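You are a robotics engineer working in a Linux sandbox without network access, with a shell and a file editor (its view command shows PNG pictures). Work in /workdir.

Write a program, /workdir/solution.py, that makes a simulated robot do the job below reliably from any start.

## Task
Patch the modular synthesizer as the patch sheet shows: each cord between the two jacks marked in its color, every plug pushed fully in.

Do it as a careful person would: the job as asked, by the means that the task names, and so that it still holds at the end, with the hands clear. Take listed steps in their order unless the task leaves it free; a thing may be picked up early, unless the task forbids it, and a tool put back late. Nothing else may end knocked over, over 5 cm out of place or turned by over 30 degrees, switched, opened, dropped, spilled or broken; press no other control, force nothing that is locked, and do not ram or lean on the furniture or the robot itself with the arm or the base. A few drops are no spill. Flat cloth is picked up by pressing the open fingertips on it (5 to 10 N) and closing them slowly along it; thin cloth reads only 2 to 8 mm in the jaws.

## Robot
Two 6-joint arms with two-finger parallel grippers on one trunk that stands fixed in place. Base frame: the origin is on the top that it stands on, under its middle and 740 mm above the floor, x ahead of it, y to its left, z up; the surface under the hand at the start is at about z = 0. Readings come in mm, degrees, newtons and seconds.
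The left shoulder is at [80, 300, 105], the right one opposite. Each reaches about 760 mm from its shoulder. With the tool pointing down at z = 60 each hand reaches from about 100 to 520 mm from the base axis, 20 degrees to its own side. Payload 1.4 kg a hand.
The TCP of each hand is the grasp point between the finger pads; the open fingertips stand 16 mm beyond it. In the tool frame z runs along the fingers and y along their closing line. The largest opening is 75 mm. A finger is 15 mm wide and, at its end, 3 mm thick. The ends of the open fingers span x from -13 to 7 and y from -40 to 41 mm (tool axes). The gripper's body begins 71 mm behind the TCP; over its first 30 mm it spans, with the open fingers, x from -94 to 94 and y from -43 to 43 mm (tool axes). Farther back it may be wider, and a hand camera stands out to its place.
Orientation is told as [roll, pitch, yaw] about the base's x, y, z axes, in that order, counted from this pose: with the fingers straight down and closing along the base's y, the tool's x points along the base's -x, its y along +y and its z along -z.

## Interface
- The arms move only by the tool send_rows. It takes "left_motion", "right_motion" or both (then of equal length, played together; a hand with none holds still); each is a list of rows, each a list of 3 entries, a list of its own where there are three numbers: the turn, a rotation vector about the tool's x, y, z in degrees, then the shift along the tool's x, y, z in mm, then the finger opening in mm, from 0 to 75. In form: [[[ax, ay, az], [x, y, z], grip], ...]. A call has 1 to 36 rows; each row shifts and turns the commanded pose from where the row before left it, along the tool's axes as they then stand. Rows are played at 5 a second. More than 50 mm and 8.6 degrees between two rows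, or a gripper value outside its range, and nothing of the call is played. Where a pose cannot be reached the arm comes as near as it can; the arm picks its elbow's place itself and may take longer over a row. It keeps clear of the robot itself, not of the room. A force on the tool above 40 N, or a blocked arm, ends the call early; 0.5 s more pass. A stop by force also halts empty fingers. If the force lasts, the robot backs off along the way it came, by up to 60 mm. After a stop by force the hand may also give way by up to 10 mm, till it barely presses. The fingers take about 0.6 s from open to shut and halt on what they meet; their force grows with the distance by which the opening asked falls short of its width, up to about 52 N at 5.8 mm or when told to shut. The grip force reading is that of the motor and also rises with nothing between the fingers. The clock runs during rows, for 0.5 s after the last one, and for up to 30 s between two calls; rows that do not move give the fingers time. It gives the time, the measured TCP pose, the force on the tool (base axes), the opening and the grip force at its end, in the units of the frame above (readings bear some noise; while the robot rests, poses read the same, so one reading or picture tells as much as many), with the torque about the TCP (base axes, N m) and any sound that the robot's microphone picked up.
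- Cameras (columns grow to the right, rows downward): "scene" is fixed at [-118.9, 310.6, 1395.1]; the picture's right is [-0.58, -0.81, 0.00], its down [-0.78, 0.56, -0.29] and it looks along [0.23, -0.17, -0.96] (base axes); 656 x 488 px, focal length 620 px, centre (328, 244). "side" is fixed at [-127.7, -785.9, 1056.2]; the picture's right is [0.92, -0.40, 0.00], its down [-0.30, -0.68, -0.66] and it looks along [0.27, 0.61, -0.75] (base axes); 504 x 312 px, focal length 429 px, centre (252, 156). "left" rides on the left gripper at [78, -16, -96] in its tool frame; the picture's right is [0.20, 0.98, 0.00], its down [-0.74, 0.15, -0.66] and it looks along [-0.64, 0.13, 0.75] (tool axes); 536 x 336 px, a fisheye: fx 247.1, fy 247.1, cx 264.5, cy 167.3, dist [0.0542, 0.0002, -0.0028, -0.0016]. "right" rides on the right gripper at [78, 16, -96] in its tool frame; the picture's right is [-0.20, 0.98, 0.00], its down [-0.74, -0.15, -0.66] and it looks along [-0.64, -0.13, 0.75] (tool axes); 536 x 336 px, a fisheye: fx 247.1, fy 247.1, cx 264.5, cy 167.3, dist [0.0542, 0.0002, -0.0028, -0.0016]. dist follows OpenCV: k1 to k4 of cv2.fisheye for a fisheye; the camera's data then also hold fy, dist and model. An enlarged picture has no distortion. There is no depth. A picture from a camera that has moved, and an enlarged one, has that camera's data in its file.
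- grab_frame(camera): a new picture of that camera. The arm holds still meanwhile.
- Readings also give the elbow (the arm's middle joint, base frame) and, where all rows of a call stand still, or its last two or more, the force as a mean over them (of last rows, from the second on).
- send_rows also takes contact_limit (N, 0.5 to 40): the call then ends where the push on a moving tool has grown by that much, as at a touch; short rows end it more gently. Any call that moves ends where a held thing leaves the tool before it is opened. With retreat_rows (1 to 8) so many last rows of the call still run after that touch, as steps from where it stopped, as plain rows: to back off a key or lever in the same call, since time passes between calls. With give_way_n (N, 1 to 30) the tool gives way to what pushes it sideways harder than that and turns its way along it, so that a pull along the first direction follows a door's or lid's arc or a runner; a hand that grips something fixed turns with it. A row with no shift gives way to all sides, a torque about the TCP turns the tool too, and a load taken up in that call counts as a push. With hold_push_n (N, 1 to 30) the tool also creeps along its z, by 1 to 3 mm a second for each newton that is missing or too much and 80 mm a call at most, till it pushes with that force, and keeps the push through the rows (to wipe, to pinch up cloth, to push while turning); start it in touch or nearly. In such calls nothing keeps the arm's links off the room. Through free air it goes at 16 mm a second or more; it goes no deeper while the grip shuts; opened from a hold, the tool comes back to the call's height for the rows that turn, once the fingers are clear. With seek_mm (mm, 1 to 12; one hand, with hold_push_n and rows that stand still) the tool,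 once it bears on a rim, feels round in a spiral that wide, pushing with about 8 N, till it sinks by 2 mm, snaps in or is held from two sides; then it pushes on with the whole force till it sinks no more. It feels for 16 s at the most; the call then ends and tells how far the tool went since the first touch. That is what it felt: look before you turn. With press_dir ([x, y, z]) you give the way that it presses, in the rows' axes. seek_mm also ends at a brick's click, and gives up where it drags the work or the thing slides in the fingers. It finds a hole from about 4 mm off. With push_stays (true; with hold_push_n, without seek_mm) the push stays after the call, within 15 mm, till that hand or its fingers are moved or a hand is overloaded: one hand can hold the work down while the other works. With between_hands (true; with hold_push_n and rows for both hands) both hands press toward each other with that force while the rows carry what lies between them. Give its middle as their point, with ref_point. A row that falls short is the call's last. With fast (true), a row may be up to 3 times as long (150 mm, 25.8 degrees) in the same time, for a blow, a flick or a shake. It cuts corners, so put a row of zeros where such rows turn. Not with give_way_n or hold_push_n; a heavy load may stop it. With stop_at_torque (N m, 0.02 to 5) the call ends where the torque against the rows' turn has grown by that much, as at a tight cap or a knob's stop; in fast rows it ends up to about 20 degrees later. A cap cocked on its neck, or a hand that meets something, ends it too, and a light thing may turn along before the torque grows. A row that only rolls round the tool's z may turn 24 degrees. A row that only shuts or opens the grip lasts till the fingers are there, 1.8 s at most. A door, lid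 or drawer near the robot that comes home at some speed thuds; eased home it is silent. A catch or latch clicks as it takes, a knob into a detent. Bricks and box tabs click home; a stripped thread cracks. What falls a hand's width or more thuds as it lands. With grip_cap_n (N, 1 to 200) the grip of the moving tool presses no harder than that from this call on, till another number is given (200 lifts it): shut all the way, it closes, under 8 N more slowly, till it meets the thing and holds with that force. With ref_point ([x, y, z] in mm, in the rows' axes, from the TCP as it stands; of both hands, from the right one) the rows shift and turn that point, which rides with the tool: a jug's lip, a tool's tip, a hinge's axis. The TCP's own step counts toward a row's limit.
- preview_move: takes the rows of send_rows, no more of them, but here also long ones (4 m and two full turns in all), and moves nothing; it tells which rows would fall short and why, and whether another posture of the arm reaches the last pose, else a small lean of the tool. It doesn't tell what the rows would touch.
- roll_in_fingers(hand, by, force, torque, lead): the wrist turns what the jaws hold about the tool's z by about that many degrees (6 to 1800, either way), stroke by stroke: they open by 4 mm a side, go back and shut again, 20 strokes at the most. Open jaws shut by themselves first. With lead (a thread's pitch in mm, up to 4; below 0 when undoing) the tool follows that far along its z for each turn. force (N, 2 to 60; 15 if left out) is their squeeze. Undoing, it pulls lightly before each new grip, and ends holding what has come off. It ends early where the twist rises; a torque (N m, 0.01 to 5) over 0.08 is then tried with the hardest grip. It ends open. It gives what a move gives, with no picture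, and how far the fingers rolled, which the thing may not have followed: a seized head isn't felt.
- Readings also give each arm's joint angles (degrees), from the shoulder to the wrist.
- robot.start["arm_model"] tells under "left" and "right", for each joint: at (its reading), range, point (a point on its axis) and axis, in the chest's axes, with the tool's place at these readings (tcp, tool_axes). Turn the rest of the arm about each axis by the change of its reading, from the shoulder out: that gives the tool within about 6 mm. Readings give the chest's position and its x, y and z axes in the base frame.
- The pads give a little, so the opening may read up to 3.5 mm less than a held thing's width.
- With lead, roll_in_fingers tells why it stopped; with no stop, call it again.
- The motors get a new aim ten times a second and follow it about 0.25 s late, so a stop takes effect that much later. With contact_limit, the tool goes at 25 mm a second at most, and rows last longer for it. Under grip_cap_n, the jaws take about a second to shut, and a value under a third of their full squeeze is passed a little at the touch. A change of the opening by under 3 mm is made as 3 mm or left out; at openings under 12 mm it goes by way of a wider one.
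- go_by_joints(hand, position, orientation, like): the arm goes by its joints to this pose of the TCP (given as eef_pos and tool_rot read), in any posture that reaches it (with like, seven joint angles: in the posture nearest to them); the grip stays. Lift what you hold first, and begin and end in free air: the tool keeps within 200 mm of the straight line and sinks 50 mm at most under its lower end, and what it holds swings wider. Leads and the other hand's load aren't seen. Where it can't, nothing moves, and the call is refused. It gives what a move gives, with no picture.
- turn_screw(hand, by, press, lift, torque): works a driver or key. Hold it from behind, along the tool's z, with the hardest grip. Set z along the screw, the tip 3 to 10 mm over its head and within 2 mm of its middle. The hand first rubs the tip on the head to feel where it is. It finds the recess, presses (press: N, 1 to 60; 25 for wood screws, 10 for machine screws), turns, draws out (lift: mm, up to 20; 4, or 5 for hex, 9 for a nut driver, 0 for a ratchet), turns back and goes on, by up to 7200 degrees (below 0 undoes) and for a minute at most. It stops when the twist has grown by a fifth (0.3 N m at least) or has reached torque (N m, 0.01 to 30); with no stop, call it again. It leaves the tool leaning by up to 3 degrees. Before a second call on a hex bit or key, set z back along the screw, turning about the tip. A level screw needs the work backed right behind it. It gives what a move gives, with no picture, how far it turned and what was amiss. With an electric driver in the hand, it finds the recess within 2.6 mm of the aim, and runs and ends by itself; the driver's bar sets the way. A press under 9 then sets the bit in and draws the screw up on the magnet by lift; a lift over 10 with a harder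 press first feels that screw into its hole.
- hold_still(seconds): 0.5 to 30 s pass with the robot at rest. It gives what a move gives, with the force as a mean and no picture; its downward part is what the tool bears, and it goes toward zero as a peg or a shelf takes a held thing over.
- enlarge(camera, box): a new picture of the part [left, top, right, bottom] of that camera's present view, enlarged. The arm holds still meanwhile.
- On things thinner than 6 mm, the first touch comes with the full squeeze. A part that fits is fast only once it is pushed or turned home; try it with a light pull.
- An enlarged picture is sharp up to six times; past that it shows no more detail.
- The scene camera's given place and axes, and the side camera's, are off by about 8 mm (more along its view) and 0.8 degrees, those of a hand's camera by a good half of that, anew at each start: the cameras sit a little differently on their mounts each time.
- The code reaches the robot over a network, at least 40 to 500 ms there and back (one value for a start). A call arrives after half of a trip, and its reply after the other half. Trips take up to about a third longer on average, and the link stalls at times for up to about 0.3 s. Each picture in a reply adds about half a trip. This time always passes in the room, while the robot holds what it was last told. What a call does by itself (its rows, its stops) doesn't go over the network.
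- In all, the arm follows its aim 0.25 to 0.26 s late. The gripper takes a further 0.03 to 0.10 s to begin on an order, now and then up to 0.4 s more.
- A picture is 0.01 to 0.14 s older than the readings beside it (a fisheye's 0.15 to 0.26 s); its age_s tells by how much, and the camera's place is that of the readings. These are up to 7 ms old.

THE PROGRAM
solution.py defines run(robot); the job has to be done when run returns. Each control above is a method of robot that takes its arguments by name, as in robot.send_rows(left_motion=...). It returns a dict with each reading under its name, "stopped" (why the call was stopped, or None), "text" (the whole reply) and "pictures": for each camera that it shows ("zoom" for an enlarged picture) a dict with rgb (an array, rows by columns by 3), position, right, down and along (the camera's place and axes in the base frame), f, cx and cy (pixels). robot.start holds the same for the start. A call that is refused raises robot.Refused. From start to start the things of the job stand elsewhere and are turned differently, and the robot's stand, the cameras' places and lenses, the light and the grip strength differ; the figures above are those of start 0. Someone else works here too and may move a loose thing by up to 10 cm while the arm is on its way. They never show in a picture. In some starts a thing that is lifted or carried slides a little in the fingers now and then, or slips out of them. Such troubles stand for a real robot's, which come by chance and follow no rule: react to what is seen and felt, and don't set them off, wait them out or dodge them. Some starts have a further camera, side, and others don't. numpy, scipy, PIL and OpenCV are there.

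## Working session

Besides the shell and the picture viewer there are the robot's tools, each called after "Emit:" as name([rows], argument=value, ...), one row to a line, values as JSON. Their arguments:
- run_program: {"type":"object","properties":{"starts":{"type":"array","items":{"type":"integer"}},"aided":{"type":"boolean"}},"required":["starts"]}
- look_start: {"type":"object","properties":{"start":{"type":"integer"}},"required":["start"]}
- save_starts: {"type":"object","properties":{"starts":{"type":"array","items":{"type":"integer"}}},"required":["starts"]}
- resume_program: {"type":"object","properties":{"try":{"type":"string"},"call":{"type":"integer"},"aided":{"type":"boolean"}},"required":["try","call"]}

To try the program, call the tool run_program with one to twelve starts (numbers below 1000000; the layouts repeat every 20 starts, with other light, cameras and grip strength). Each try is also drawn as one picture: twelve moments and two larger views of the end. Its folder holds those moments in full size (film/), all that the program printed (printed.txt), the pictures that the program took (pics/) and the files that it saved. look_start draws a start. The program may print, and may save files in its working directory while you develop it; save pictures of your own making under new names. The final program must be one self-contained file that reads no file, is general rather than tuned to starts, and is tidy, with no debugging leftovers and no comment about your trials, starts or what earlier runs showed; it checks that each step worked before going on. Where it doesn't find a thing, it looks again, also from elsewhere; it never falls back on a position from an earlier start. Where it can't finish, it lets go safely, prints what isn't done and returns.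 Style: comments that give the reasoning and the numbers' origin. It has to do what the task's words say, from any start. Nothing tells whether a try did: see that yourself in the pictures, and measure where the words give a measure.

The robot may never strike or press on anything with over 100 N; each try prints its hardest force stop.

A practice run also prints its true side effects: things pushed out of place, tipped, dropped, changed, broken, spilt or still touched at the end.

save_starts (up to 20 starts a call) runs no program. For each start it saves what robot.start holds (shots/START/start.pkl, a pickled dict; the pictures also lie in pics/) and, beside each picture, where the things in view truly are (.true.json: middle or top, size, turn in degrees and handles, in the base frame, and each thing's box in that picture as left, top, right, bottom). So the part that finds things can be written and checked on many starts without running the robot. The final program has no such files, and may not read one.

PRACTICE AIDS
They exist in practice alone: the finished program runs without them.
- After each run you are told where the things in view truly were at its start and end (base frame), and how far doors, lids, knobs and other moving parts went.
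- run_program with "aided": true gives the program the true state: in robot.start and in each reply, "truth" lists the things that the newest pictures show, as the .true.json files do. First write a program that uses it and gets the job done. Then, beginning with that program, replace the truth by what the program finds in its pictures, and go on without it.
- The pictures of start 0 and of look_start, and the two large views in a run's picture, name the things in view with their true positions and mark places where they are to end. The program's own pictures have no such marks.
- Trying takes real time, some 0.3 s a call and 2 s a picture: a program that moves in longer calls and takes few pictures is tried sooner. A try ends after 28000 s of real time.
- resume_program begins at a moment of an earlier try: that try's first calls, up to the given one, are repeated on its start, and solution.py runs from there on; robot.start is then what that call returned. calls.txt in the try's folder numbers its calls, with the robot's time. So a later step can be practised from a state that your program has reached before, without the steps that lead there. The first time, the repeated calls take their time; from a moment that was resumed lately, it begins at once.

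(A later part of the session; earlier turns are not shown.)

```bash
cd /workdir && cat m/e_arm.py m/f_plan.py
```

```text
# ------------------------------------------------------------------------------------- the arms

JOINTS = [0, 1, 3, 4, 5, 6]  # the third of the seven readings is a dummy
# N m per radian, from the force readings against the lag behind the command.
STIFFNESS = np.array([80.0, 80, 80, 10, 10, 10])


class Chain:
    """An arm's joints as its readings have them."""

    SQUARE = np.array([0.0, 0, 90, 0, 90, 0])

    def __init__(self, start, side):
        model, chest = start['arm_model'][side], np.array(start['chest position'])
        self.home, self.range = np.array(model['at'])[JOINTS], np.array(model['range'])[JOINTS]
        self.range[2, 0] = 28  # the elbow is straight at 14 degrees; nearer, it loses control
        self.points = np.array(model['point'])[JOINTS] + chest
        self.axes = unit(np.array(model['axis'])[JOINTS])
        self.tcp = np.array(model['tcp']) + chest
        self.tool = Rotation.from_matrix(np.array(model['tool_axes']).T).as_matrix()
        # The links, taken in the posture with the upper arm upright and all the rest level.
        tcp, self.level_tool, points, axes = self.forward(self.SQUARE)
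        wrist = np.r_[points[4, :2], points[5, 2]]  # where the last two axes meet
        self.to_wrist = (wrist - tcp) @ self.level_tool
        self.links = np.diff(np.vstack([points[:4], wrist]), axis=0) @ [1, 0, 1j]
        self.senses = np.round(axes[range(6), [2, 1, 1, 1, 2, 0]])

    def forward(self, q):
        """The tool's place and axes, and each joint's place and axis."""
        R, t, points, axes = np.eye(3), np.zeros(3), [], []
        for axis, point, angle in zip(self.axes, self.points, q - self.home):
            points.append(R @ point + t)
            axes.append(R @ axis)
            R = R @ turn(axis * angle)
            t = points[-1] - R @ point
        return R @ self.tcp + t, R @ self.tool, np.array(points), np.array(axes)

    def inverse(self, p, R):
        """Joint angles for a pose, with the elbow up; the joints' ranges are not heeded."""
        wrist = p + R @ self.to_wrist - self.points[0]
        swing = azimuth_of(wrist)
        pitch, side, roll = Rotation.from_matrix(
            turn(-swing * UP) @ R @ self.level_tool.T).as_euler('YZX', True)
        # In the arm's upright plane, points are complex numbers: ahead and up.
        foot, upper, fore, last = self.links
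        span = norm(wrist[:2]) + 1j * wrist[2] - foot - last * np.exp(-1j * np.radians(pitch))
        cosine = (abs(span) ** 2 + abs(upper) ** 2 - abs(fore) ** 2) / (2 * abs(span * upper))
        elbow = abs(upper) * span / abs(span) * np.exp(1j * np.arccos(np.clip(cosine, -1, 1)))
        first, second = np.angle([upper / elbow, fore / (span - elbow)], deg=True)
        q = self.SQUARE + self.senses * [swing, first, second - first, wrapped(pitch - second),
                                         side, roll]
        P, Q, points, axes = self.forward(q)  # one step more for the model's rounded figures
        J = np.vstack([np.cross(axes, P - points).T, 200 * axes.T])
        error = np.r_[p - P, 200 * cv2.Rodrigues(R @ Q.T)[0].ravel()]
        return q + np.degrees(np.linalg.solve(J.T @ J + np.eye(6), J.T @ error)).clip(-1, 1)

    def weight(self, q):
        """Roughly the torque (N m) with which each joint bears the links beyond it."""
        P, R, points, axes = self.forward(q)
        middles = np.array([points[1:3].mean(0), points[2:4].mean(0), points[4], points[5],
                            P - R @ [46, 0, 95]])
        kilos = np.triu(np.tile([1.3, 1.0, 0.5, 0.4, 0.7], (6, 1)), -1)
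        levers = np.cross(axes[:, None], points[:, None] - middles)[..., 2]
        return 9.8e-3 * (kilos * levers).sum(1)


class Hand:
    """An arm that knows where its tool truly is, and moves it there in spite of friction.

    Its errors are a vector that is fitted to where the hand camera finds itself over the panel.
    """

    # Each joint's offset, sag (per N m) and backlash; the camera's shift and turn on its mount;
    # the base's shift and tilt in the world. Means and spreads are from fits to many views.
    OFFSET, SAG, BACKLASH = slice(0, 6), slice(6, 12), slice(12, 18)
    MOUNT_SHIFT, MOUNT_TURN = slice(18, 21), slice(21, 24)
    BASE_SHIFT, BASE_TILT = slice(24, 27), slice(27, 29)
    MEAN = np.r_[np.zeros(6), 0, .06, .06, .3, .35, 0, -.15, -.07, -.03, -.03, -.07, -.04,
                 np.zeros(11)]
    SPREAD = np.r_[1, 1, 1, 2.5, 2, 3, .001, .04, .08, .15, .2, .001, [.04] * 6,
                   3, 3, 7, .4, .4, .4, 12, 12, 8, .25, .25]

    def __init__(self, robot, side):
        self.robot, self.side, self.chain = robot, side, Chain(robot.start, side)
        self.errors, self.sightings = self.MEAN.copy(), []
        self.q, self.way = self.chain.home, np.zeros(6)  # way: where each joint is in its backlash
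        # How far the command has to lead each joint to move it, upward and downward.
        self.friction = np.outer([1, -1], [.35, .9, .8, .7, .65, .6])
        self._read(robot.start)
        lens = View(robot.start['pictures'][side])
        self.mount_p, self.mount_R = (lens.p - self.p) @ self.R, self.R.T @ lens.R
        self.opening = min(self.width, 75.0)
        self._anchor()

    def _read(self, reply):
        def reading(name):
            return np.array(reply[f'{self.side}_{name}'], float)

        self.reply, self.width = reply, float(reading('gripper_width'))
        self.p, self.force = reading('eef_pos'), reading('contact_force')
        self.R = Rotation.from_euler('xyz', reading('tool_rot'), True).as_matrix() @ TOOL_DOWN
        q = self.chain.inverse(self.p, self.R)  # finer than the joint angles are told
        self.way = np.clip(self.way + (q - self.q) / 0.15, -1, 1)
        self.q = q

    def _anchor(self):
        """Make the commanded pose, from which the rows count, a known one: the present."""
        self.aim_q, self.aim = self.q, (self.p, self.R)
        angles = Rotation.from_matrix(self.R @ TOOL_DOWN).as_euler('xyz', True)
        try:
            self._read(self.robot.go_by_joints(
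                hand=self.side, position=self.p.tolist(), orientation=angles.tolist(),
                like=np.insert(self.q, 2, 0).tolist()))
        except self.robot.Refused:
            pass  # after a stop the command rests within millimetres of the tool anyway

    # ---- where the tool and the camera truly are

    def _true(self, q, way, weight, errors):
        q = q + errors[self.OFFSET] + errors[self.SAG] * weight + errors[self.BACKLASH] * way
        p, R = self.chain.forward(q)[:2]
        tilt, foot = turn(np.r_[errors[self.BASE_TILT], 0]), self.chain.points[0]
        return tilt @ (p - foot) + foot + errors[self.BASE_SHIFT], tilt @ R

    def _eye(self, p, R, errors):
        return (p + R @ (self.mount_p + self.mount_R @ errors[self.MOUNT_SHIFT]),
                R @ self.mount_R @ turn(errors[self.MOUNT_TURN]))

    def pose(self, q=None):
        """The tool's true pose, now or at other joint readings."""
        q = self.q if q is None else q
        return self._true(q, self.way, self.chain.weight(q), self.errors)

    def _placed(self, picture):
        view = View(picture)
        p, R = self._eye(*self.pose(), self.errors)
        return view.placed(p, R @ (self.R @ self.mount_R).T @ view.R)

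    def look(self):
        return self._placed(self.robot.grab_frame(camera=self.side)['pictures'][self.side])

    def look_at(self, point, radius):
        """An enlarged view of so many mm round a point."""
        lens = View(self.robot.start['pictures'][self.side])
        box = lens.placed(*self._eye(*self.pose(), self.errors)).box_round(point, radius, True)
        return self._placed(self.robot.enlarge(camera=self.side, box=box)['pictures']['zoom'])

    def take_bearings(self, panel):
        """Find the camera's place from the panel and learn from it; False if it wasn't seen."""
        view = self.look()
        found = len(self.sightings) >= 3 and panel.locate(view, False) or panel.locate(view, True)
        if not found:
            return False
        self.sightings.append((self.q, self.way, self.chain.weight(self.q), found.p, found.R))

        def misfit(z):
            errors, rows = self.MEAN + z * self.SPREAD, []
            for q, way, weight, p, R in self.sightings:
                P, Q = self._eye(*self._true(q, way, weight, errors), errors)
                rows.append(np.r_[(P - p) / 0.4, cv2.Rodrigues(Q @ R.T)[0].ravel() / 0.002])
            rows[-1] = 4 * rows[-1]  # the next move is made here, so this view has to fit best
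            return np.concatenate([z] + rows)

        z = least_squares(misfit, (self.errors - self.MEAN) / self.SPREAD, max_nfev=4).x
        self.errors = self.MEAN + z * self.SPREAD
        return True

    def joints_for(self, p, R, margin=2.0):
        """Joint readings that put the tool truly at this pose."""
        tilt, foot = turn(np.r_[self.errors[self.BASE_TILT], 0]), self.chain.points[0]
        q = self.chain.inverse((p - foot - self.errors[self.BASE_SHIFT]) @ tilt + foot, tilt.T @ R)
        q = q - self.errors[self.OFFSET]
        q = q - self.errors[self.SAG] * self.chain.weight(q)
        if self.room(q) < margin:
            raise Unreachable('out of reach')
        return q

    def room(self, q):
        """Degrees left to the nearest end of a joint's range."""
        return np.minimum(q - self.chain.range[:, 0], self.chain.range[:, 1] - q).min()

    # ---- moving

    def rows_to(self, path):
        """Rows through these joint commands, each within 40 mm and 8 degrees."""
        rows, (p, R) = [], self.aim
        for q in path:
            P, Q = self.chain.forward(np.clip(q, *(self.chain.range + [0.7, -0.7]).T))[:2]
            spin = turn_vector(R.T @ Q)
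            n = int(max(norm(P - p) / 40, norm(spin) / 8)) + 1
            rows += [[(spin / n).tolist(), ((P - p) @ R @ turn(spin * k / n) / n).tolist(),
                      self.opening] for k in range(n)]
            p, R = P, Q
        return rows, (p, R)

    def command(self, path=(), opening=None, rest=2, **options):
        """Send joint commands as they are, then rest for some rows. Returns what was heard."""
        if opening is not None:
            self.opening = float(opening)
        rows, aim = self.rows_to(path)
        rows += [[[0, 0, 0], [0, 0, 0], self.opening]] * rest
        heard = ''
        for k in range(0, len(rows), 36):
            reply = self.robot.send_rows(**{f'{self.side}_motion': rows[k:k + 36]}, **options)
            self._read(reply)
            heard += ' '.join(re.findall('heard:(.*)', reply['text']))
            if reply['stopped']:
                self._anchor()
                raise Trouble(f"the {self.side} arm was stopped ({reply['stopped']})")
        self.aim = aim
        if len(path):
            self.aim_q = path[-1]
        return heard

    def follow(self, path, free=True, **options):
        """Go through joint readings, with the command ahead by each joint's friction."""
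        backlash = self.errors[self.BACKLASH]
        commands, last = [], self.q + backlash * self.way
        for q in path:
            way = np.sign(q - last) * (np.abs(q - last) > 0.04)
            lead = np.select([way > 0, way < 0], self.friction,
                             np.clip(self.aim_q - self.q, *self.friction[::-1]))
            commands.append(q + lead - backlash * np.where(way == 0, self.way, way))
            last = q
        heard = self.command(commands, **options)
        if free:  # nothing was touched, so what is left of the lead is the friction here
            lag = np.clip(self.aim_q - self.q, -2.5, 2.5)
            self.friction = np.where([way > 0, way < 0], lag, self.friction)
        return heard

    def swing(self, *stops, **options):
        """Go to joint readings one after another, all joints evenly."""
        path = [self.q]
        for q in stops:
            path += list(np.linspace(path[-1], q, int(np.abs(q - path[-1]).max() / 6) + 2)[1:])
        return self.follow(path[1:], **options)

    def line_path(self, q, *poses, step=25):
        """Joint readings along straight lines from q through true poses."""
        path, (p, R) = [], self.pose(q)
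        for P, Q in poses:
            spin = turn_vector(Q @ R.T)
            n = int(max(norm(P - p) / step, norm(spin) / 6)) + 1
            for t in np.arange(1, n + 1) / n:
                path.append(self.joints_for(p + t * (P - p), turn(t * spin) @ R, 1))
            p, R = P, Q
        return path

    def line(self, *poses, step=25, **options):
        return self.follow(self.line_path(self.q, *poses, step=step), **options)

    def settle(self, p, R, within=0.7):
        """Go to a pose in free air, and again while friction leaves the tool off it."""
        for _ in range(4):
            self.line((p, R))
            if norm((self.pose()[0] - p) * [1, 1, 0.4]) < within:
                return

    def pushing(self, q, point, force):
        """The command that makes the tool, held at q, push with this force at a point of it."""
        p, R, points, axes = self.chain.forward(q)
        torque = np.cross(axes, p + R @ point - points) @ force / 1000
        return q + np.degrees(torque / STIFFNESS)


# --------------------------------------------------------------------------------- the planning

PINCH = np.array([-3.0, 0, 9])  # where in the tool the pads hold a barrel that lies on the mat
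UPRIGHT = 67.0  # the angle from the tool's x to a plug that has been swung upright
SWING_LEAN = 90 - UPRIGHT  # so the tool leans this much while it holds a plug vertical
PARKED = np.array([-105.0, 10, 80, 75, 90, 0])  # outward, out of the fixed camera's way
SLACK = 295.0  # of a cord's 370 mm, what is left to span when it has risen over the case
FINGER_SHAPE = [  # z in the tool, the two edges' x, thickness
    (16, -6, 5, 3), (4, -17, 7, 5), (-10, -30, 9, 7), (-28, -50, 10, 13), (-46, -94, 10, 19)]


def tool_axes(azimuth, lean, roll=0.0):
    """The tool with its x (camera side) toward the azimuth, the fingers leaning that way."""
    x, z = heading(azimuth, lean), heading(azimuth, lean - 90)
    return turn(roll * heading(azimuth)) @ np.stack([x, np.cross(z, x), z], 1)


def angle_in_fingers(held):
    return np.degrees(np.arctan2(held.way[2], held.way[0]))


def gripper_points(hand, opening):
    """Points all over the fingers, the gripper's body and the camera, in the tool's frame."""
    fingers = [[x, side * (opening / 2 + thick), z] for z, back, front, thick in FINGER_SHAPE
               for x in np.linspace(back, front, 4) for side in (-1, 1)]
    body = list(itertools.product((-96, -43, 10), (-43, 43), (-65, -100)))
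    camera = hand.mount_p + [13, 0, -15] + 12 * np.array(list(itertools.product((-1, 1), repeat=3)))
    return np.vstack([fingers, body, camera])


def shortfall(value, wanted):
    return max(wanted - value, 0.0)


def cord_needed(plug, point):
    """To span from a lying plug to a point; the cord runs straight on for a while first."""
    return 35 + norm((plug.at(PLUG_END + 35) - point)[:2])


@dataclass
class Choice:
    """One way to do a step: the poses that have to be reached, the first being the working one."""
    cost: float
    poses: list
    opening: float = 2 * BARREL_RADIUS
    aside: np.ndarray = None  # how far the hand stands off the plug's middle to clear a wall


def cost_of(choice):
    return np.inf if choice is None else choice.cost


class Planner:
    """Chooses how a hand takes, swings, inserts or lays down a plug among the things there are."""

    def __init__(self, panel, hands, sheet):
        self.panel, self.hands, self.sheet = panel, hands, sheet
        self.standing = {}  # jack: colour
        self.loose, self.views = [], []

    def lying(self, colour):
        return [plug for plug in self.loose if plug.colour == colour]

    def floor_under(self, points):
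        on = self.panel.local(points)
        on_mat = to_box(on[..., :2], [MAT_FRONT, -MAT_HALF_WIDTH], [MAT_BACK, MAT_HALF_WIDTH]) < 0
        return MAT_TOP * on_mat

    def clearance(self, points):
        """The least distance of points from the synthesizer, its plugs and the sheet."""
        gaps = [self.panel.distance(points)]
        for jack in self.standing:
            foot = self.panel.world(JACKS[jack])
            gaps.append(to_segment(points, foot, foot + (PLUG_END - COLLAR) * UP) - BARREL_RADIUS)
        along, up = unit(self.sheet[0] - self.sheet[7]), unit(self.sheet[8] - self.sheet[0])
        on_sheet = (points - self.sheet[:8].mean(0)) @ np.array([along, up, np.cross(along, up)]).T
        gaps.append(to_box(on_sheet, [-220, -130, -5], [220, 210, 5]))
        return np.min(gaps)

    def own_clearance(self, hand, q, opening):
        """The gripper's distance from its own upper arm, the arms' feet and the mast."""
        p, R, joints, _ = hand.chain.forward(q)
        points = p + gripper_points(hand, opening) @ R.T
        gaps = [to_segment(points, joints[1], joints[2]) - 35,
                to_segment(points, 0 * UP, 900 * UP) - 40]
        for foot in (other.chain.points[0] * [1, 1, 0] for other in self.hands):
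            gaps.append(to_segment(points, foot, foot + 105 * UP) - 50)
        return np.min(gaps)

    def cheapest(self, hand, choices):
        """The best choice within reach; being near a joint's end or the robot itself costs."""
        best = None
        for choice in sorted(choices, key=lambda c: c.cost):
            if best and choice.cost >= best.cost:
                break
            try:
                joints = [hand.joints_for(*pose, 3) for pose in choice.poses]
            except Unreachable:
                continue
            gap = min(self.own_clearance(hand, q, choice.opening) for q in joints)
            choice.cost += shortfall(min(map(hand.room, joints)), 10) + 0.5 * shortfall(gap, 40)
            if gap > 15 and (best is None or choice.cost < best.cost):
                best = choice
        return best

    def _grip_at(self, hand, plug, R, opening, others):
        """The choice of having the pads on this plug's barrel; None if they hit something.

        Beside a wall the hand stands off the middle, so that one finger slides down the wall and
        wedges the plug away from it.
        """
        p = plug.middle - R @ PINCH
        points = p + gripper_points(hand, opening) @ R.T
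        on_panel = self.panel.beside(plug.middle) < 0
        floor = PANEL_TOP + 1 if on_panel else self.floor_under(plug.middle)
        lift = max(floor - points[:8, 2].min(), 0)
        if lift > 5 or points[32:, 2].min() + lift < floor + 10:
            return None
        p, points = p + lift * UP, points + lift * UP
        away = unit(R[:, 1] * [1, 1, 0])
        away *= np.sign(np.diff(self.panel.distance(plug.middle + np.outer([-1, 1], away))))
        for aside in (0,) if on_panel else (0, 3, 6, 9):
            gap = self.clearance(points[points[:, 2] > floor + 6 * on_panel - 1] + aside * away)
            if gap > (0 if on_panel or aside == 9 else 2):
                break
        else:
            return None
        nudge = min([to_segment(points, *other.at([0, PLUG_END])).min() for other in others
                     if norm(other.middle - plug.middle) > 10], default=99) - BARREL_RADIUS
        cost = (shortfall(gap, 8) + 2 * aside + shortfall(nudge, 5) + max(lift - 1, 0)
                + (30 - opening) / 2)
        p = p + aside * away
        return Choice(cost, [(p, R), (p + 25 * UP, R)], opening, aside * away)

    def grasp(self, hand, plug, backward=False):
        """How to take a plug: camera side toward its tip, or toward its cord if backward."""
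        steep = abs(plug.way[2]) > 0.9  # then it can be taken from any side
        azimuths = range(0, 360, 20) if steep else [azimuth_of(plug.way) + 180 * backward]
        liked = -SWING_LEAN if steep else 0 if backward else 12
        choices = []
        for azimuth, lean, roll, opening in itertools.product(
                azimuths, (12, 6, 0, -8, -16, -25), (0,) if steep else (0, -8, 8, -18, 18, -30, 30),
                (30, 22)):
            R = tool_axes(azimuth, lean, roll)
            R = turn(np.degrees(np.cross(R[:, 1], -plug.way * (R[:, 1] @ plug.way)))) @ R
            choice = self._grip_at(hand, plug, R, opening, self.loose)
            if choice:
                choice.cost += 0.3 * abs(lean - liked) + 0.2 * abs(roll)
                choices.append(choice)
        return self.cheapest(hand, choices)

    def swing(self, hand, held, other_end):
        """Where to swing a plug upright: poses along the arc, then one to see it against the mat.

        The tip goes down behind the back wall and stays there while the hand comes up over it.
        """
        start = angle_in_fingers(held)
        lean = max(SWING_LEAN, 35 - start)
        reach = norm((held.at(0) - PINCH)[::2])
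        choices = []
        for y, slant in itertools.product(range(-160, 161, 20), (0, -12, 12, -24, 24)):
            azimuth = azimuth_of(-self.panel.R[:, 0]) + slant
            tip = self.panel.world([BACK_WALL + SHAFT_RADIUS, y, -16])
            poses = []
            for angle, tilt in zip(np.linspace(start + lean, 90, 3),
                                   np.linspace(lean, SWING_LEAN, 3)):
                R = tool_axes(azimuth, -tilt)
                poses.append((tip - reach * heading(azimuth, -angle) - R @ PINCH, R))
            poses.append((poses[-1][0] - 12 * heading(azimuth) + 40 * UP, R))
            points = poses[0][0] + gripper_points(hand, 14) @ poses[0][1].T
            # Cords arch about 50 mm over their plugs, and the camera should stay out of them.
            arches = [norm(points[-8:].mean(0) - self.panel.world(JACKS[jack] + [25, 0, 70]))
                      for jack in self.standing]
            cost = (0.15 * abs(slant) + 0.1 * shortfall(min(arches, default=99), 90)
                    + 0.15 * max(norm((tip - other_end)[:2]) - 190, 0))
            if self.clearance(points) > 3:
                choices.append(Choice(cost, poses))
        return self.cheapest(hand, choices)

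    def insertion(self, hand, held, jack):
        """How to hold a plug vertical over a jack: poses with the tip at its mouth, in and over."""
        hole, choices = self.panel.world(JACKS[jack]), []
        for slant in range(-90, 91, 10):
            R = tool_axes(azimuth_of(-self.panel.R[:, 0]) + slant, angle_in_fingers(held) - 90)
            R = turn(np.degrees(np.cross(R @ held.way, -UP))) @ R
            poses = [(hole + height * UP - R @ held.at(0), R) for height in (0, -COLLAR, 18)]
            gap = self.clearance(poses[1][0] + gripper_points(hand, 26) @ R.T)
            if gap > 1:
                choices.append(Choice(0.08 * abs(slant) + shortfall(gap, 8), poses))
        return self.cheapest(hand, choices)

    def onward_cost(self, hand, jack, other_end):
        """Of a hand swinging a plug upright and putting it into a jack; infinite if it can't."""
        upright, lying = (Plug('', PINCH, heading(0, a)) for a in (UPRIGHT, 10))
        return cost_of(self.insertion(hand, upright, jack)) + cost_of(
            self.swing(hand, lying, other_end))

    def laying(self, hand, held, spot):
        """How to lay a held plug down as the spot shows, as nearly level as the tool allows."""
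        angle = angle_in_fingers(held)
        backward = abs(angle) > 90
        lean = np.clip(wrapped(angle + 180 * backward), -25, 20)
        choices = []
        for ease, roll in itertools.product((0, 10), (0, -8, 8, -18, 18)):
            R = tool_axes(azimuth_of(spot.way) + 180 * backward, lean - ease, roll)
            droop = max(-(R @ held.way)[2] * MIDDLE + SHAFT_RADIUS - BARREL_RADIUS, 0)
            place = Plug(spot.colour, spot.middle + droop * UP, spot.way)
            choice = self._grip_at(hand, place, R, 26, [])
            if choice:
                choice.cost += 0.2 * abs(roll) + 0.3 * ease
                choices.append(choice)
        return self.cheapest(hand, choices)

    def spots(self, plug, ends):
        """(cost, plug) for free places on the mat whence the cord reaches these points."""
        places = [(x, side * y) for x in (10, 60, 110, 160) for y in range(240, 420, 20)
                  for side in (-1, 1)] + [(x, y) for x in (190, 205) for y in range(-240, 241, 30)]
        others = [other for other in self.loose if norm(other.middle - plug.middle) > 1]
        cords = [np.max([tint_of(view, c) for c in COLOURS if c != plug.colour], 0)
                 for view in self.views]
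        found = []
        for (x, y), slant in itertools.product(places, range(-120, 121, 20)):
            spot = Plug(plug.colour, self.panel.world([x, y, MAT_TOP + BARREL_RADIUS - PANEL_TOP]),
                        self.panel.R @ heading(180 + slant))
            line = spot.at(np.arange(0, PLUG_END + 25, 3))
            gap = min([to_segment(line, *other.at([0, PLUG_END])).min() for other in others],
                      default=99)
            if gap < 27 or self.panel.beside(line).min() < 10 or \
                    self.panel.local(line[:25])[:, 0].max() > MAT_BACK - 22:
                continue
            covered = max(((view.sample(image, line[None]) > 0.15) & view.sees(line)).sum()
                          for view, image in zip(self.views, cords))
            # A twist in its cord rolls a plug sideways by up to 25 mm.
            rolled = line[:25] + np.multiply.outer([-25, 25], np.cross(UP, spot.way))[:, None]
            spans = np.array([cord_needed(spot, end) for end in ends])
            found.append((0.05 * spans[0] + 0.5 * shortfall(SLACK - 20, spans[0])
                          + 0.2 * np.maximum(spans[1:] - SLACK, 0).sum() + 0.03 * abs(slant)
                          + 4 * covered + shortfall(self.panel.beside(rolled).min(), 28), spot))
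        return sorted(found, key=lambda pair: pair[0])

    def lookout(self, hand, point):
        """How to hold the camera so that it sees a point, clear of the fingers and the case."""
        choices = []
        for slant, lean in itertools.product(range(-90, 91, 30), (10, 0, -15, -30)):
            R = self.panel.R @ tool_axes(180 + slant, lean)
            eye = point - 270 * R @ heading(180, 70)  # the point is seen just ahead of the fingers
            hidden = shortfall(self.panel.distance(np.linspace(point, eye, 40)).min(), 7)
            p = eye - R @ hand.mount_p
            if self.clearance(p + gripper_points(hand, 30) @ R.T) > 60:
                choices.append(Choice(3 * hidden + 0.03 * abs(slant) + 0.1 * abs(lean), [(p, R)]))
        return self.cheapest(hand, choices)
```

```bash
cd /workdir && cat m/g_job.py dbg.py; cat lg.sh sv.py ed.py lib.py
```

```text
# -------------------------------------------------------------------------------------- the job

LIGHT_GRIP, FULL_GRIP = 6, 200  # a plug turns between the pads under the light one
FREE_HEIGHT = 190.0  # empty fingertips pass over the cords' arches
CARRY_HEIGHT = 120.0  # a carried plug passes over the standing ones, and hardly pulls on its cord
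FINE = (3, 1.5, 0.8, 0.4, 0.25)  # edge widths for fitting a plug in a hand's enlarged picture
# Where a hand looks for a plug that the fixed camera can't see: along the walls, on top, outside.
LOOKOUTS = [(x, side * y, z) for side in (-1, 1) for x, y, z in (
    (0, 200, -45), (110, 200, -45), (148, 90, -45), (-40, 90, -45), (50, 90, 8), (10, 350, -45),
    (170, 320, -45))]


class Missed(Trouble):
    """The plug is still in the fingers, but not where it was thought to be."""


class Job:
    def __init__(self, robot):
        self.robot = robot
        self.hands = [Hand(robot, side) for side in ('left', 'right')]
        self.scene = View(robot.start['pictures']['scene'])
        self.panel = self.plan = None
        self.patch = {}  # colour: its two jacks
        self.seated = set()  # jacks
        self.held = None  # the plug in the fingers, in the tool's frame
        self.staged = set()  # colours whose second plug has been brought nearer
        self.failures = dict.fromkeys(COLOURS, 0)  # since each cord's last progress
        self.last_seen = {}  # colour: where its loose end was left

    # ---- getting about

    def lifted(self, hand, p, R, height):
        """Joints for this pose raised to a height, the fingers tipped outward if need be."""
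        p = p + shortfall(p[2], height) * UP
        across = unit(np.cross(p - hand.chain.points[0], UP))
        for tip in range(0, 70, 6):
            try:
                return hand.joints_for(p, turn(tip * across) @ R, 3)
            except Unreachable:
                pass
        raise Unreachable('no way up')

    def travel_height(self, R):
        if self.held is None:
            return FREE_HEIGHT + 16
        return CARRY_HEIGHT + max(-(R @ self.held.at(0))[2], 16)

    def rise(self, hand):
        p, R = hand.pose()
        if p[2] < self.travel_height(R) - 5:
            top = self.lifted(hand, p, R, self.travel_height(R))
            hand.follow(self.straight(hand, hand.q, top), free=False)

    @staticmethod
    def straight(hand, start, end):
        try:
            return hand.line_path(start, hand.pose(end))
        except Unreachable:
            return list(np.linspace(start, end, 7)[1:])

    def travel(self, hand, p, R, **options):
        """Straight up, across above everything, and straight down to a pose."""
        for other in self.hands:
            if other is not hand:
                self.park(other)
        goal = hand.joints_for(p, R)
        self.rise(hand)
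        hand.swing(self.lifted(hand, p, R, self.travel_height(R)), rest=1, **options)
        hand.follow(self.straight(hand, hand.q, goal))

    def park(self, hand):
        if np.abs(hand.q - PARKED).max() > 5:
            self.rise(hand)
            hand.swing(np.r_[hand.q[0], PARKED[1:5], hand.q[5] / 2], PARKED)

    # ---- looking

    def scene_at(self, point, radius):
        box = self.scene.box_round(point, radius, False)
        view = View(self.robot.enlarge(camera='scene', box=box)['pictures']['zoom'])
        return view.moved(self.panel.camera_error) if self.panel else view

    def find_panel(self):
        for radius in (130, 160, 200):
            self.scene = View(self.robot.grab_frame(camera='scene')['pictures']['scene'])
            origin, yaw = rough_panel(self.scene)
            views = [self.scene_at(origin + turn(yaw * UP) @ [50, y, 0], radius) for y in (95, -95)]
            try:
                return Panel(views, origin, yaw)
            except Trouble:
                continue
        raise Trouble('the synthesizer was not found')

    def calibrate(self, hand):
        """Look at the panel from unlike postures until the arm's errors are known."""
        foot = hand.chain.points[0]
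        nearest = np.clip(self.panel.local(foot)[1], -70, 70)
        for x, y, twist, lean in ((70, 0, 0, 12), (60, 50, -35, 20), (70, -50, 35, 20),
                                  (60, 0, 0, 40), (90, 30, -60, 10), (50, -30, 20, 30),
                                  (40, 60, 20, 35), (40, -60, -20, 35), (20, 0, -20, 45)):
            p = self.panel.world([x, nearest + y, 90])
            azimuth = 180 + 0.7 * azimuth_of(p - foot) + twist
            choice = self.plan.cheapest(hand, [Choice(more, [(p, tool_axes(azimuth, -lean - more))])
                                               for more in (0, 10, 20, 30)])
            if choice and len(hand.sightings) < 6:
                q = hand.joints_for(*choice.poses[0])
                if hand.sightings:
                    hand.swing(q)
                else:
                    self.travel(hand, *choice.poses[0], opening=30)
                hand.take_bearings(self.panel)
        if len(hand.sightings) < 3:
            raise Trouble(f'the {hand.side} camera did not find the panel')

    def sheet_views(self):
        """Views of the sheet: the fixed camera's, then a hand's from several places."""
        middle = self.panel.world([370, 0, 60])
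        yield self.scene_at(middle, 260)
        hand = min(self.hands, key=lambda h: norm(h.chain.points[0] - middle))
        for x, y, z, lean in ((110, 0, 170, 60), (60, 80, 200, 65), (60, -80, 200, 65),
                              (0, 0, 160, 70)):
            try:
                self.travel(hand, self.panel.world([x, y, z]), self.panel.R @ tool_axes(180, -lean))
            except Unreachable:
                continue
            yield hand.look_at(middle, 280)

    def hole(self, jack):
        return self.panel.world(JACKS[jack])

    def plug_in(self, jack):
        """The plug that belongs in a jack, fully in."""
        colour = next(colour for colour, jacks in self.patch.items() if jack in jacks)
        return Plug(colour, self.hole(jack) + (MIDDLE - COLLAR) * UP, -UP)

    def open_jacks(self, colour):
        return [jack for jack in self.patch[colour] if jack not in self.seated]

    def gather(self, views, colour):
        """The best sightings of a colour's loose plugs, one for each that is left."""
        plugs = []
        for view in views:
            # A standing plug is a coloured spot too.
            taken = [view.pixel(self.hole(jack) + 22 * UP) for jack in self.plan.standing
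                     if self.plan.standing[jack] == colour]
            if (colour, 'plugs') not in view.maps:
                view.maps[colour, 'plugs'] = lying_plugs(view, colour, self.panel)
            plugs += [plug for plug in view.maps[colour, 'plugs'] if all(
                norm(view.pixel(plug.middle) - uv) > 20 * view.f / norm(plug.middle - view.p)
                for uv in taken)]
        kept = []
        for plug in sorted(plugs, key=lambda plug: -plug.score):
            if all(norm(plug.middle - other.middle) > 12 for other in kept):
                kept.append(plug)
        return kept[:len(self.open_jacks(colour))]

    def survey(self):
        """Find the loose plugs with the fixed camera."""
        for hand in self.hands:
            self.park(hand)
        self.plan.views = [self.scene_at(self.panel.world([80, y, -45]), 240)
                           for y in (390, 130, -130, -390)]
        self.plan.loose = [plug for colour in self.patch if self.open_jacks(colour)
                           for plug in self.gather(self.plan.views, colour)]

    def search(self, colour):
        """Find a colour's loose plugs with the hands' cameras, which see behind the case too."""
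        near, views, plugs = self.last_seen.get(colour, self.panel.o), [], []
        for point in sorted(self.panel.world(LOOKOUTS), key=lambda point: norm(point - near)):
            ways = [(choice.cost + 0.01 * norm(point - hand.chain.points[0]), hand, choice)
                    for hand in self.hands for choice in [self.plan.lookout(hand, point)] if choice]
            if not ways:
                continue
            _, hand, choice = min(ways, key=lambda way: way[0])
            self.travel(hand, *choice.poses[0])
            views.append(hand.look_at(point, 100))
            plugs = self.gather(views, colour)
            if len(plugs) == len(self.open_jacks(colour)):
                break
        if plugs:
            self.plan.loose = [plug for plug in self.plan.loose if plug.colour != colour] + plugs

    def measure_held(self, hand, views, spread):
        """Fit the plug in the fingers to views that are placed in the tool's frame."""
        plug = fit_plug(views, self.held, np.array([0, 1.0, 0]), spread, FINE)
        if not 10 < hand.width < 17 or not is_seen(views[-1], plug):
            raise Trouble(f'the {plug.colour} plug is not in the fingers as it should be')
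        self.held = plug

    def look_at_held(self, hand):
        p, R = hand.pose()
        view = hand.look_at(p + R @ self.held.at(34), 42)
        return view.placed((view.p - p) @ R, R.T @ view.R)

    # ---- handling a plug

    def pick(self, hand, plug, backward=False):
        """Take a loose plug by its barrel with the light grip, and lift it a little."""
        def planned():
            choice = self.plan.grasp(hand, plug, backward)
            if choice is None:
                raise Trouble(f'the {plug.colour} plug cannot be taken where it lies')
            return choice

        # Two views from either side tell whether it lies flat or leans on something.
        choice, side, views = planned(), unit(np.cross(UP, plug.way)), []
        p, R = choice.poses[0]
        height = max(p[2] + 50, PANEL_TOP + 35)
        for shift in (25, -25):
            q = self.lifted(hand, p + shift * side + 2 * choice.aside, R, height)
            if views:
                hand.swing(q)
            else:
                self.travel(hand, *hand.pose(q), opening=choice.opening)
            views.append(hand.look_at(plug.at(40), 62))
        plug = fit_plug(views, plug, side, [6, 6, 8, 10, 15], (4, 2.5, 1.5, 0.8))
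        if not any(is_seen(view, plug) for view in views):
            raise Trouble(f'the {plug.colour} plug is no longer where it was')
        choice = planned()
        p, R = choice.poses[0]
        away = unit(choice.aside)
        hand.line((p + 6 * away + shortfall(p[2], height - 25) * UP, R),
                  (p + 6 * away + 22 * UP, R), opening=choice.opening)
        view = hand.look_at(plug.at(38), 48)
        seen = fit_plug([view], plug, side, [3, 3, 1.5, 3, 3], FINE[:4])
        if not is_seen(view, seen):
            raise Trouble(f'the {plug.colour} plug is no longer where it was')
        p = p + (seen.middle - plug.middle) * [1, 1, 0.5]
        hand.settle(p + 2 * away + 12 * UP, R, 1.2)
        if norm(choice.aside) > 4:  # let the wall guide the finger down behind the plug
            p = p - 4 * away - 2 * UP
            hand.line((p + 14 * UP, R), step=4, free=False)
        hand.line((p - 1.5 * UP, R), step=7, free=False)
        hand.command(opening=0, rest=7, grip_cap_n=LIGHT_GRIP)
        self.held = Plug(plug.colour, PINCH, unit(seen.way @ R * [1, 0, 1]))
        hand.line((p + 12 * away + 25 * UP, R), free=False)
        self.measure_held(hand, [self.look_at_held(hand)], [3, 1, 1.5, 1.5, 3])

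    def swing_upright(self, hand, other_end):
        """Turn the plug between the pads against the back wall, grip it hard and measure it."""
        choice = self.plan.swing(hand, self.held, other_end)
        if choice is None:
            raise Trouble('the back wall is out of reach')
        (p, R), *arc, _ = choice.poses
        toward = unit(R[:, 0] * [1, 1, 0])
        self.travel(hand, p - 12 * toward, R)
        hand.settle(p - 8 * toward, R, 1.5)
        hand.command(rest=2, grip_cap_n=LIGHT_GRIP)
        p, R = arc[-1]
        hand.line(*[(P + 4 * toward, Q) for P, Q in choice.poses[:3]], step=6, free=False)
        # The soft wrist trails by about a centimetre; go on until the hand is truly over the tip.
        beyond = 4.0
        for _ in range(3):
            short = (p - hand.pose()[0]) @ toward
            if short < 1.5:
                break
            beyond += short + 1
            hand.line((p + beyond * toward, R), step=6, free=False)
        hand.line((p - 12 * toward, R), free=False)
        hand.command(rest=4, grip_cap_n=FULL_GRIP)
        self.held = Plug(self.held.colour, PINCH + [0, 0, 2], heading(0, UPRIGHT - 3))
        views = []
        for height in (20, 38):
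            hand.line((p - 12 * toward + height * UP, R))
            views.append(self.look_at_held(hand))
        self.measure_held(hand, views, [4, 1.2, 2.5, 2, 10])

    def insert(self, hand, jack):
        """Set the upright plug into a jack and push it home."""
        choice = self.plan.insertion(hand, self.held, jack)
        if choice is None:
            raise Trouble(f'{jack_name(jack)} is out of reach')
        p, R = choice.poses[0]
        self.travel(hand, p + 16 * UP, R)
        hand.take_bearings(self.panel)
        slid = drawn_back(self.look_at_held(hand), self.held)
        if slid is None or abs(slid) > 1.3:
            raise Missed('the plug has slid in the fingers')
        ahead, aside = unit(R[:, 0] * [1, 1, 0]), R[:, 1]
        # The camera judges least well how far the tip is from it, so try that way first.
        for shift in (0, 2.5 * ahead, -2.5 * ahead, 2.5 * aside, -2.5 * aside, 5 * ahead,
                      -5 * ahead):
            hand.settle(p + shift + 4 * UP, R)
            hand.line((p + shift - 15 * UP, R), step=5, free=False)
            if hand.pose()[0][2] < p[2] - 7:
                return self.push_home(hand, jack)
            hand.line((p + shift + 6 * UP, R), free=False)
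        raise Missed(f'the plug did not enter {jack_name(jack)}')

    def push_home(self, hand, jack):
        """Push straight down until the plug snaps in, and let go of it.

        A command that merely lies below the plug would bend the soft wrist and jam the shaft,
        so each joint is given the very torque of a vertical push.
        """
        tip, colour = self.held.at(0), self.held.colour
        for forces in ((3, 6, 9), (9, 13, 17, 21, 24, 27), (27, 29, 31, 33)):
            heard = hand.command([hand.pushing(hand.q, tip, -force * UP) for force in forces])
            if 'snap' in heard:
                hand.command([hand.pushing(hand.q, tip, -24 * UP)])
                break
        hand.command(np.linspace(hand.aim_q, hand.q, 4)[1:])
        p, R = hand.pose()
        if 'snap' not in heard and (p + R @ tip)[2] > PANEL_TOP - COLLAR + 4:
            hand.line((p + 30 * UP, R), step=6, free=False)
            raise Missed(f'the plug did not go home in {jack_name(jack)}')
        self.plan.standing[jack] = colour
        self.let_go(hand, 26, 40)
        hand.take_bearings(self.panel)
        home = self.plug_in(jack)
        proud = drawn_back(hand.look_at(home.middle, 40), home)
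        if proud is None and 'snap' in heard or proud is not None and proud < 2.5:
            self.seated.add(jack)

    def let_go(self, hand, opening, up):
        hand.command(opening=opening, rest=4, grip_cap_n=FULL_GRIP)
        self.held = None
        p, R = hand.pose()
        hand.follow(self.straight(hand, hand.q, self.lifted(hand, p, R, p[2] + up)),
                    free=False)

    def lay_down(self, hand, spot):
        choice = self.plan.laying(hand, self.held, spot)
        if choice is None:
            raise Trouble('no place to lay the plug')
        p, R = choice.poses[0]
        self.travel(hand, p + 20 * UP, R)
        hand.settle(p + 10 * UP, R, 2)
        hand.line((p, R), step=5, free=False)
        self.let_go(hand, 26, 30)

    def bring(self, plug, jack, ends):
        """Lay a plug where a hand can take it to its jack and its cord reaches the ends."""
        grasps = [(choice.cost + 20 * backward, hand, backward) for hand in self.hands
                  for backward in (False, True)
                  for choice in [self.plan.grasp(hand, plug, backward)] if choice]
        onward = {hand: self.plan.onward_cost(hand, jack, ends[0]) for hand in self.hands}
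        best = np.inf, None, None, None
        for cost, spot in self.plan.spots(plug, ends)[:200]:
            if not grasps or cost + min(onward.values()) + min(g[0] for g in grasps) >= best[0]:
                break
            ways = []
            for effort, hand, backward in grasps:
                held = Plug(plug.colour, PINCH, heading(180 * backward, 0 if backward else 8))
                ways.append((effort + cost_of(self.plan.laying(hand, held, spot)), hand, backward))
            effort, hand, backward = min(ways, key=lambda way: way[0])
            if cost + effort + min(onward.values()) < best[0]:
                cost += effort + min(onward[h] + cost_of(self.plan.grasp(h, spot))
                                     for h in self.hands if onward[h] < np.inf)
                best = min(best, (cost, spot, hand, backward), key=lambda way: way[0])
        _, spot, hand, backward = best
        if spot is not None:
            self.pick(hand, plug, backward)
            hand.command(rest=3, grip_cap_n=FULL_GRIP)
            self.last_seen[plug.colour] = spot.middle
            self.lay_down(hand, spot)
        return spot is not None

    def plug_into(self, hand, plug, jack, other_end):
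        self.pick(hand, plug)
        for again in (True, False):
            self.swing_upright(hand, other_end)
            try:
                return self.insert(hand, jack)
            except Missed:
                if not again:
                    raise

    def advance(self, colour):
        """Do the next thing that this cord needs."""
        jacks = self.open_jacks(colour)
        if len(self.plan.lying(colour)) < len(jacks) or self.failures[colour] % 2:
            self.search(colour)
        plugs = self.plan.lying(colour)
        if not plugs:
            raise Trouble(f'no loose {colour} plug was found')
        jacks.sort(key=lambda jack: norm(self.hole(jack) - plugs[0].middle))
        hole = self.hole(jacks[0])
        plugs.sort(key=lambda plug: norm(plug.middle - hole))
        # The nearer plug goes first, unless that would drag the other one. Then it is laid
        # within the cord's reach instead, and the farther one goes first.
        if len(plugs) == 2 and cord_needed(plugs[1], hole) > SLACK:
            if colour not in self.staged and cord_needed(plugs[0], hole) > SLACK:
                self.staged.add(colour)
                if self.bring(plugs[0], jacks[1], [hole, plugs[1].at(PLUG_END)]):
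                    return
            plugs.reverse()
        for plug in plugs:
            ends = [other.at(PLUG_END) for other in plugs if other is not plug] + \
                [self.hole(jack) for jack in self.patch[colour] if jack in self.seated] + [hole]
            self.last_seen[colour] = ends[0] if len(plugs) == 2 else plug.middle
            costs = [cost_of(self.plan.grasp(hand, plug))
                     + self.plan.onward_cost(hand, jacks[0], ends[0]) for hand in self.hands]
            if np.isfinite(min(costs)):
                return self.plug_into(self.hands[np.argmin(costs)], plug, jacks[0], ends[0])
            if self.bring(plug, jacks[0], [hole, ends[0]] if len(jacks) == 2 else ends[:1]):
                return
        raise Trouble(f'the {colour} plug cannot be reached')

    def recover(self):
        """After trouble: lay down what is still held, and get the fingers open and clear."""
        for hand in self.hands:
            if self.held is not None and hand.opening == 0 and hand.width > 5:
                ends = [self.hole(jack) for jack in self.patch[self.held.colour]
                        if jack in self.seated] + [self.last_seen.get(self.held.colour, hand.p)]
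                for _, spot in self.plan.spots(self.held, ends[:1]):
                    if self.plan.laying(hand, self.held, spot):
                        self.lay_down(hand, spot)
                        break
            if hand.opening == 0:
                self.let_go(hand, 26, 25)
        self.held = None

    def next_colour(self):
        """A cord that is half done; else the one nearest, so that none is drawn over another.

        A cord that keeps failing waits until the others are done; None if nothing is left.
        """
        def rank(colour):
            nearness = [self.panel.distance(plug.middle) for plug in self.plan.lying(colour)]
            return (self.failures[colour] // 3, len(self.open_jacks(colour)),
                    min(nearness, default=999))
        left = [c for c in self.patch if self.open_jacks(c) and self.failures[c] < 4]
        return min(left, key=rank, default=None)

    def prepare(self):
        for hand in self.hands:
            hand.swing(hand.q + [0, 0, -12, -8, 0, 0], PARKED)
        self.panel = self.find_panel()
        self.plan = Planner(self.panel, self.hands, self.panel.world(SHEET_DOTS + [350, 0, -61]))
        for hand in self.hands:
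            self.calibrate(hand)
        for hand in self.hands:
            self.park(hand)
        reading = next(filter(None, (read_sheet(v, self.panel) for v in self.sheet_views())), None)
        if reading is None:
            raise Trouble('the patch sheet could not be read')
        self.patch, self.plan.sheet = reading

    def work(self):
        self.prepare()
        for _ in range(45):
            self.survey()
            colour = self.next_colour()
            if colour is None:
                break
            try:
                self.advance(colour)
                self.failures[colour] = 0
            except Trouble as trouble:
                print(f'Trying again: {trouble}.')
                self.failures[colour] += 1
                self.recover()


def run(robot):
    Job(robot).work()

# ---------------- development only
import pickle,time,os,functools
np.set_printoptions(precision=1,suppress=True,linewidth=200)
LOGF=open('log.txt','w'); J={}; T0=time.time()
def log(*a):
    j=J.get('job'); t=max(h.reply['time'] for h in j.hands) if j else 0
    print('%4.0f'%t,*a,file=LOGF,flush=True)
def fp(p,loc=True):
    pan=J['job'].panel; m=pan.local(p.middle) if loc else p.middle; w=p.way@pan.R if loc else p.way
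    return '%s%s az%.0f r%.0f s%.2f'%(p.colour[0],m.round().astype(int) if loc else m,azimuth_of(w)%360,np.degrees(np.arcsin(w[2])),p.score)
N=[0]
def save(tag,im):
    N[0]+=1; cv2.imwrite('d%03d_%s.jpg'%(N[0],tag),im[...,::-1],[1,85]); return N[0]
def draw(v,ps):
    im=v.rgb.copy()
    for p in ps:
        for u in v.pixel(outline_points(v,p.middle[None],p.way[None])[0])[0]: cv2.circle(im,tuple(int(x*16) for x in np.clip(u,-99,999)),24 if len(ps)==1 else 10,(255,0,255),-1,cv2.LINE_AA,4)
    return im
def wrap(cls,name,pre=None,post=None):
    f=getattr(cls,name) if cls else globals()[name]
    def g(*a,**k):
        if pre: pre(*a,**k)
        r=f(*a,**k)
        if post: post(r,*a,**k)
        return r
    setattr(cls,name,g) if cls else globals().__setitem__(name,g)
def hs(h): return '%s p%s f%s w%.1f'%(h.side[0],J['job'].panel.local(h.pose()[0]),h.force,h.width)
wrap(Job,'__init__',post=lambda r,s,robot:J.update(job=s))
wrap(Job,'calibrate',post=lambda r,s,h:log('cal',h.side,len(h.sightings),s.panel.o))
def _sv(r,s):
    n=save('survey',np.vstack([np.hstack([draw(v,s.plan.loose) for v in s.plan.views[k:k+2]]) for k in(0,2)]))
    c=s.next_colour(); log('SURVEY',n,len(s.plan.loose),'of',12-len(s.seated),*[fp(p) for p in s.plan.loose if p.colour==c],'real %.0f'%(time.time()-T0))
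wrap(Job,'survey',post=_sv)
def _fit(r,views,guess,side,spread,widths,tries=600,**k):
    if tries>200:
        n=save('fit',np.hstack([draw(v,[r]) for v in views])); tool=norm(guess.middle)<40
        log('     fit',n,fp(r,not tool),'seen',[int(is_seen(v,r)) for v in views])
wrap(None,'fit_plug',post=_fit)
wrap(Job,'pick',pre=lambda s,h,p,b=False:log(' pick',h.side,fp(p),b),post=lambda r,s,h,p,b=False:log(' picked',hs(h)))
wrap(Job,'swing_upright',post=lambda r,s,h,e:log(' swung',hs(h),'az %.0f'%(azimuth_of(h.pose()[1][:,0])%360)))
wrap(Job,'insert',pre=lambda s,h,j:log(' insert',j))
wrap(Job,'lay_down',pre=lambda s,h,p:log(' lay',h.side,fp(p)))
wrap(Job,'push_home',pre=lambda s,h,j:log('   push',hs(h),'az %.0f'%(azimuth_of(h.pose()[1][:,0])%360),'tip',s.panel.local(s.held.carried_by(*h.pose()).at(0))-JACKS[j]),post=lambda r,s,h,j:log('   seated' if j in s.seated else '   NOT SEATED',j))
wrap(None,'drawn_back',post=lambda r,v,p:log('   back',r,save('back',draw(v,[p]))))
def _ga(r,s,views,c):
    if views is not s.plan.views: log('  search',save('search',draw(views[-1],r)),*map(fp,r))
wrap(Job,'gather',post=_ga)
Missed.__init__=lambda s,m:(Exception.__init__(s,m),log('   missed:',m))[0]
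wrap(Hand,'command',post=lambda r,s,*a,**k:r and log('   heard',r,hs(s)))
wrap(Hand,'take_bearings',post=lambda r,s,p:r or log('   no bearings'))
wrap(Hand,'settle',post=lambda r,s,p,R,w=0.7:w==0.7 and log('   settle',s.pose()[0]-p))
_print=print
def print(*a,**k):
    _print(*a,**k)
    if 'file' not in k: log('!!',*a)
def _end(r,s):
    save('end',s.scene_at(s.panel.world([70,0,0]),230).rgb); _print('seated',len(s.seated),'real %.0f'%(time.time()-T0))
wrap(Job,'work',post=_end)
#!/bin/sh
# compact log: lg.sh RUN FROM TO
awk -v a=${2:-0} -v b=${3:-99999} '$1>=a && $1<=b' /workdir/runs/$1/log.txt | grep -v "settle\|picked\|swung" | sed -e 's/  */ /g; s/\[ /[/g; s/ real [0-9]*//; s/seen //; s/Trying again: //; s/ f\[[^]]*\]//; s/ w12\.[0-9]//; s/ False//; s/^ //' | awk '{t=$1; $1=""; if($2=="SURVEY") printf "\n%s%s",t,$0; else printf " |%s",$0} END{print ""}'
# sv.py RUN cols width n1 n2 ... : montage of debug pictures; n:k = k-th tile of a survey / k-th half of a two-view fit
import sys,glob,cv2,numpy as np
run,cols,w=sys.argv[1],int(sys.argv[2]),int(sys.argv[3]); ims=[]
for a in sys.argv[4:]:
    if '/' in a: run,a=a.split('/')
    n,*k=a.split(':'); f=glob.glob('/workdir/runs/%s/d%03d_*.jpg'%(run,int(n)))[0]; im=cv2.imread(f)
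    if 'survey' in f and k: k=int(k[0]); h,ww=im.shape[0]//2,im.shape[1]//2; im=im[k//2*h:k//2*h+h,k%2*ww:k%2*ww+ww]
    elif 'fit' in f and im.shape[1]>1.5*im.shape[0]: k=int(k[0]) if k else 1; ww=im.shape[1]//2; im=im[:,k*ww:k*ww+ww]
    im=cv2.resize(im,(w,im.shape[0]*w//im.shape[1]),interpolation=cv2.INTER_AREA); cv2.putText(im,a,(3,14),0,.5,(0,255,255),1); ims.append(im)
ims+=[ims[0][:1]*0]*(-len(ims)%cols); rows=[]
for k in range(0,len(ims),cols):
    h=max(i.shape[0] for i in ims[k:k+cols]); rows.append(np.hstack([np.pad(i,((0,h-i.shape[0]),(0,0),(0,0))) for i in ims[k:k+cols]]))
cv2.imwrite('/workdir/v/a.png',np.vstack(rows))
def _f(f): return '/workdir/m/'+f+'.py' if '.' not in f else f
def sub(f,a,b):
    s=open(_f(f)).read()
    if s.count(a)!=1: print('EDIT FAILED',f,s.count(a),a[:70]); return
    open(_f(f),'w').write(s.replace(a,b))
def between(f,a,z,b):
    s=open(_f(f)).read(); i=s.find(a); j=s.find(z,i+1) if z else len(s)
    if s.count(a)!=1 or j<0: print('EDIT FAILED',f,s.count(a),j,a[:70]); open('/workdir/failed.txt','a').write(b); return
    open(_f(f),'w').write(s[:i]+b+s[j:])
import glob,pickle,json,sys,time
for f in sorted(glob.glob('/workdir/m/*.py')): exec(compile(open(f).read(),f,'exec'))
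np.set_printoptions(precision=1,suppress=True,linewidth=160)
def revive(o):
    if isinstance(o,dict) and 'cls' in o:
        x=object.__new__(globals()[o['cls']]); x.__dict__.update(o)
        if o['cls']=='View': x.maps={}
        return x
    if isinstance(o,dict): return {k:revive(v) for k,v in o.items()}
    if isinstance(o,(list,tuple)): return [revive(i) for i in o]
    return o
def load(f): return revive(pickle.load(open(f,'rb')))
def start(n): return pickle.load(open(f'/workdir/shots/{n}/start.pkl','rb'))
def sheetof(ims,cols,w,out='/workdir/v/a.png'):
    ims=[cv2.resize(i,(w,int(i.shape[0]*w/i.shape[1])),interpolation=cv2.INTER_AREA) for i in ims]; h=max(i.shape[0] for i in ims)
    ims=[np.pad(i if i.ndim==3 else np.dstack([i]*3),((0,h-i.shape[0]),(0,0),(0,0))) for i in ims]; ims+=[ims[0]*0]*(-len(ims)%cols)
    cv2.imwrite(out,np.vstack([np.hstack(ims[k:k+cols]) for k in range(0,len(ims),cols)])[...,::-1].astype(np.uint8))
def dots(im,uv,c=(255,0,255),r=1):
    for u in np.reshape(uv,(-1,2)): cv2.circle(im,tuple(int(round(x*16)) for x in u),int(r*16),c,-1,cv2.LINE_AA,4)
    return im
def pic(f):
    j=json.load(open(f.replace('.png','.json'))); j['rgb']=cv2.imread(f)[...,::-1].copy(); return j
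def run_tiles(run):
    "panel and the surveys' tiles of a run"
    fs=sorted(glob.glob('/workdir/runs/%s/pics/*.png'%run),key=lambda f:int(f.split('/')[-1].split('_')[0]))
    sc=View(pic([f for f in fs if 'scene' in f][1])); z=[]
    for f in fs:
        if 'zoom' in f and json.load(open(f.replace('.png','.json')))['position'][2]>900: z.append(f)
    pan=Panel([View(pic(f)) for f in z[:2]],*rough_panel(sc))
    z=z[3:]; return pan,[[f for f in z[k:k+4]] for k in range(0,len(z)-3,4)]
```

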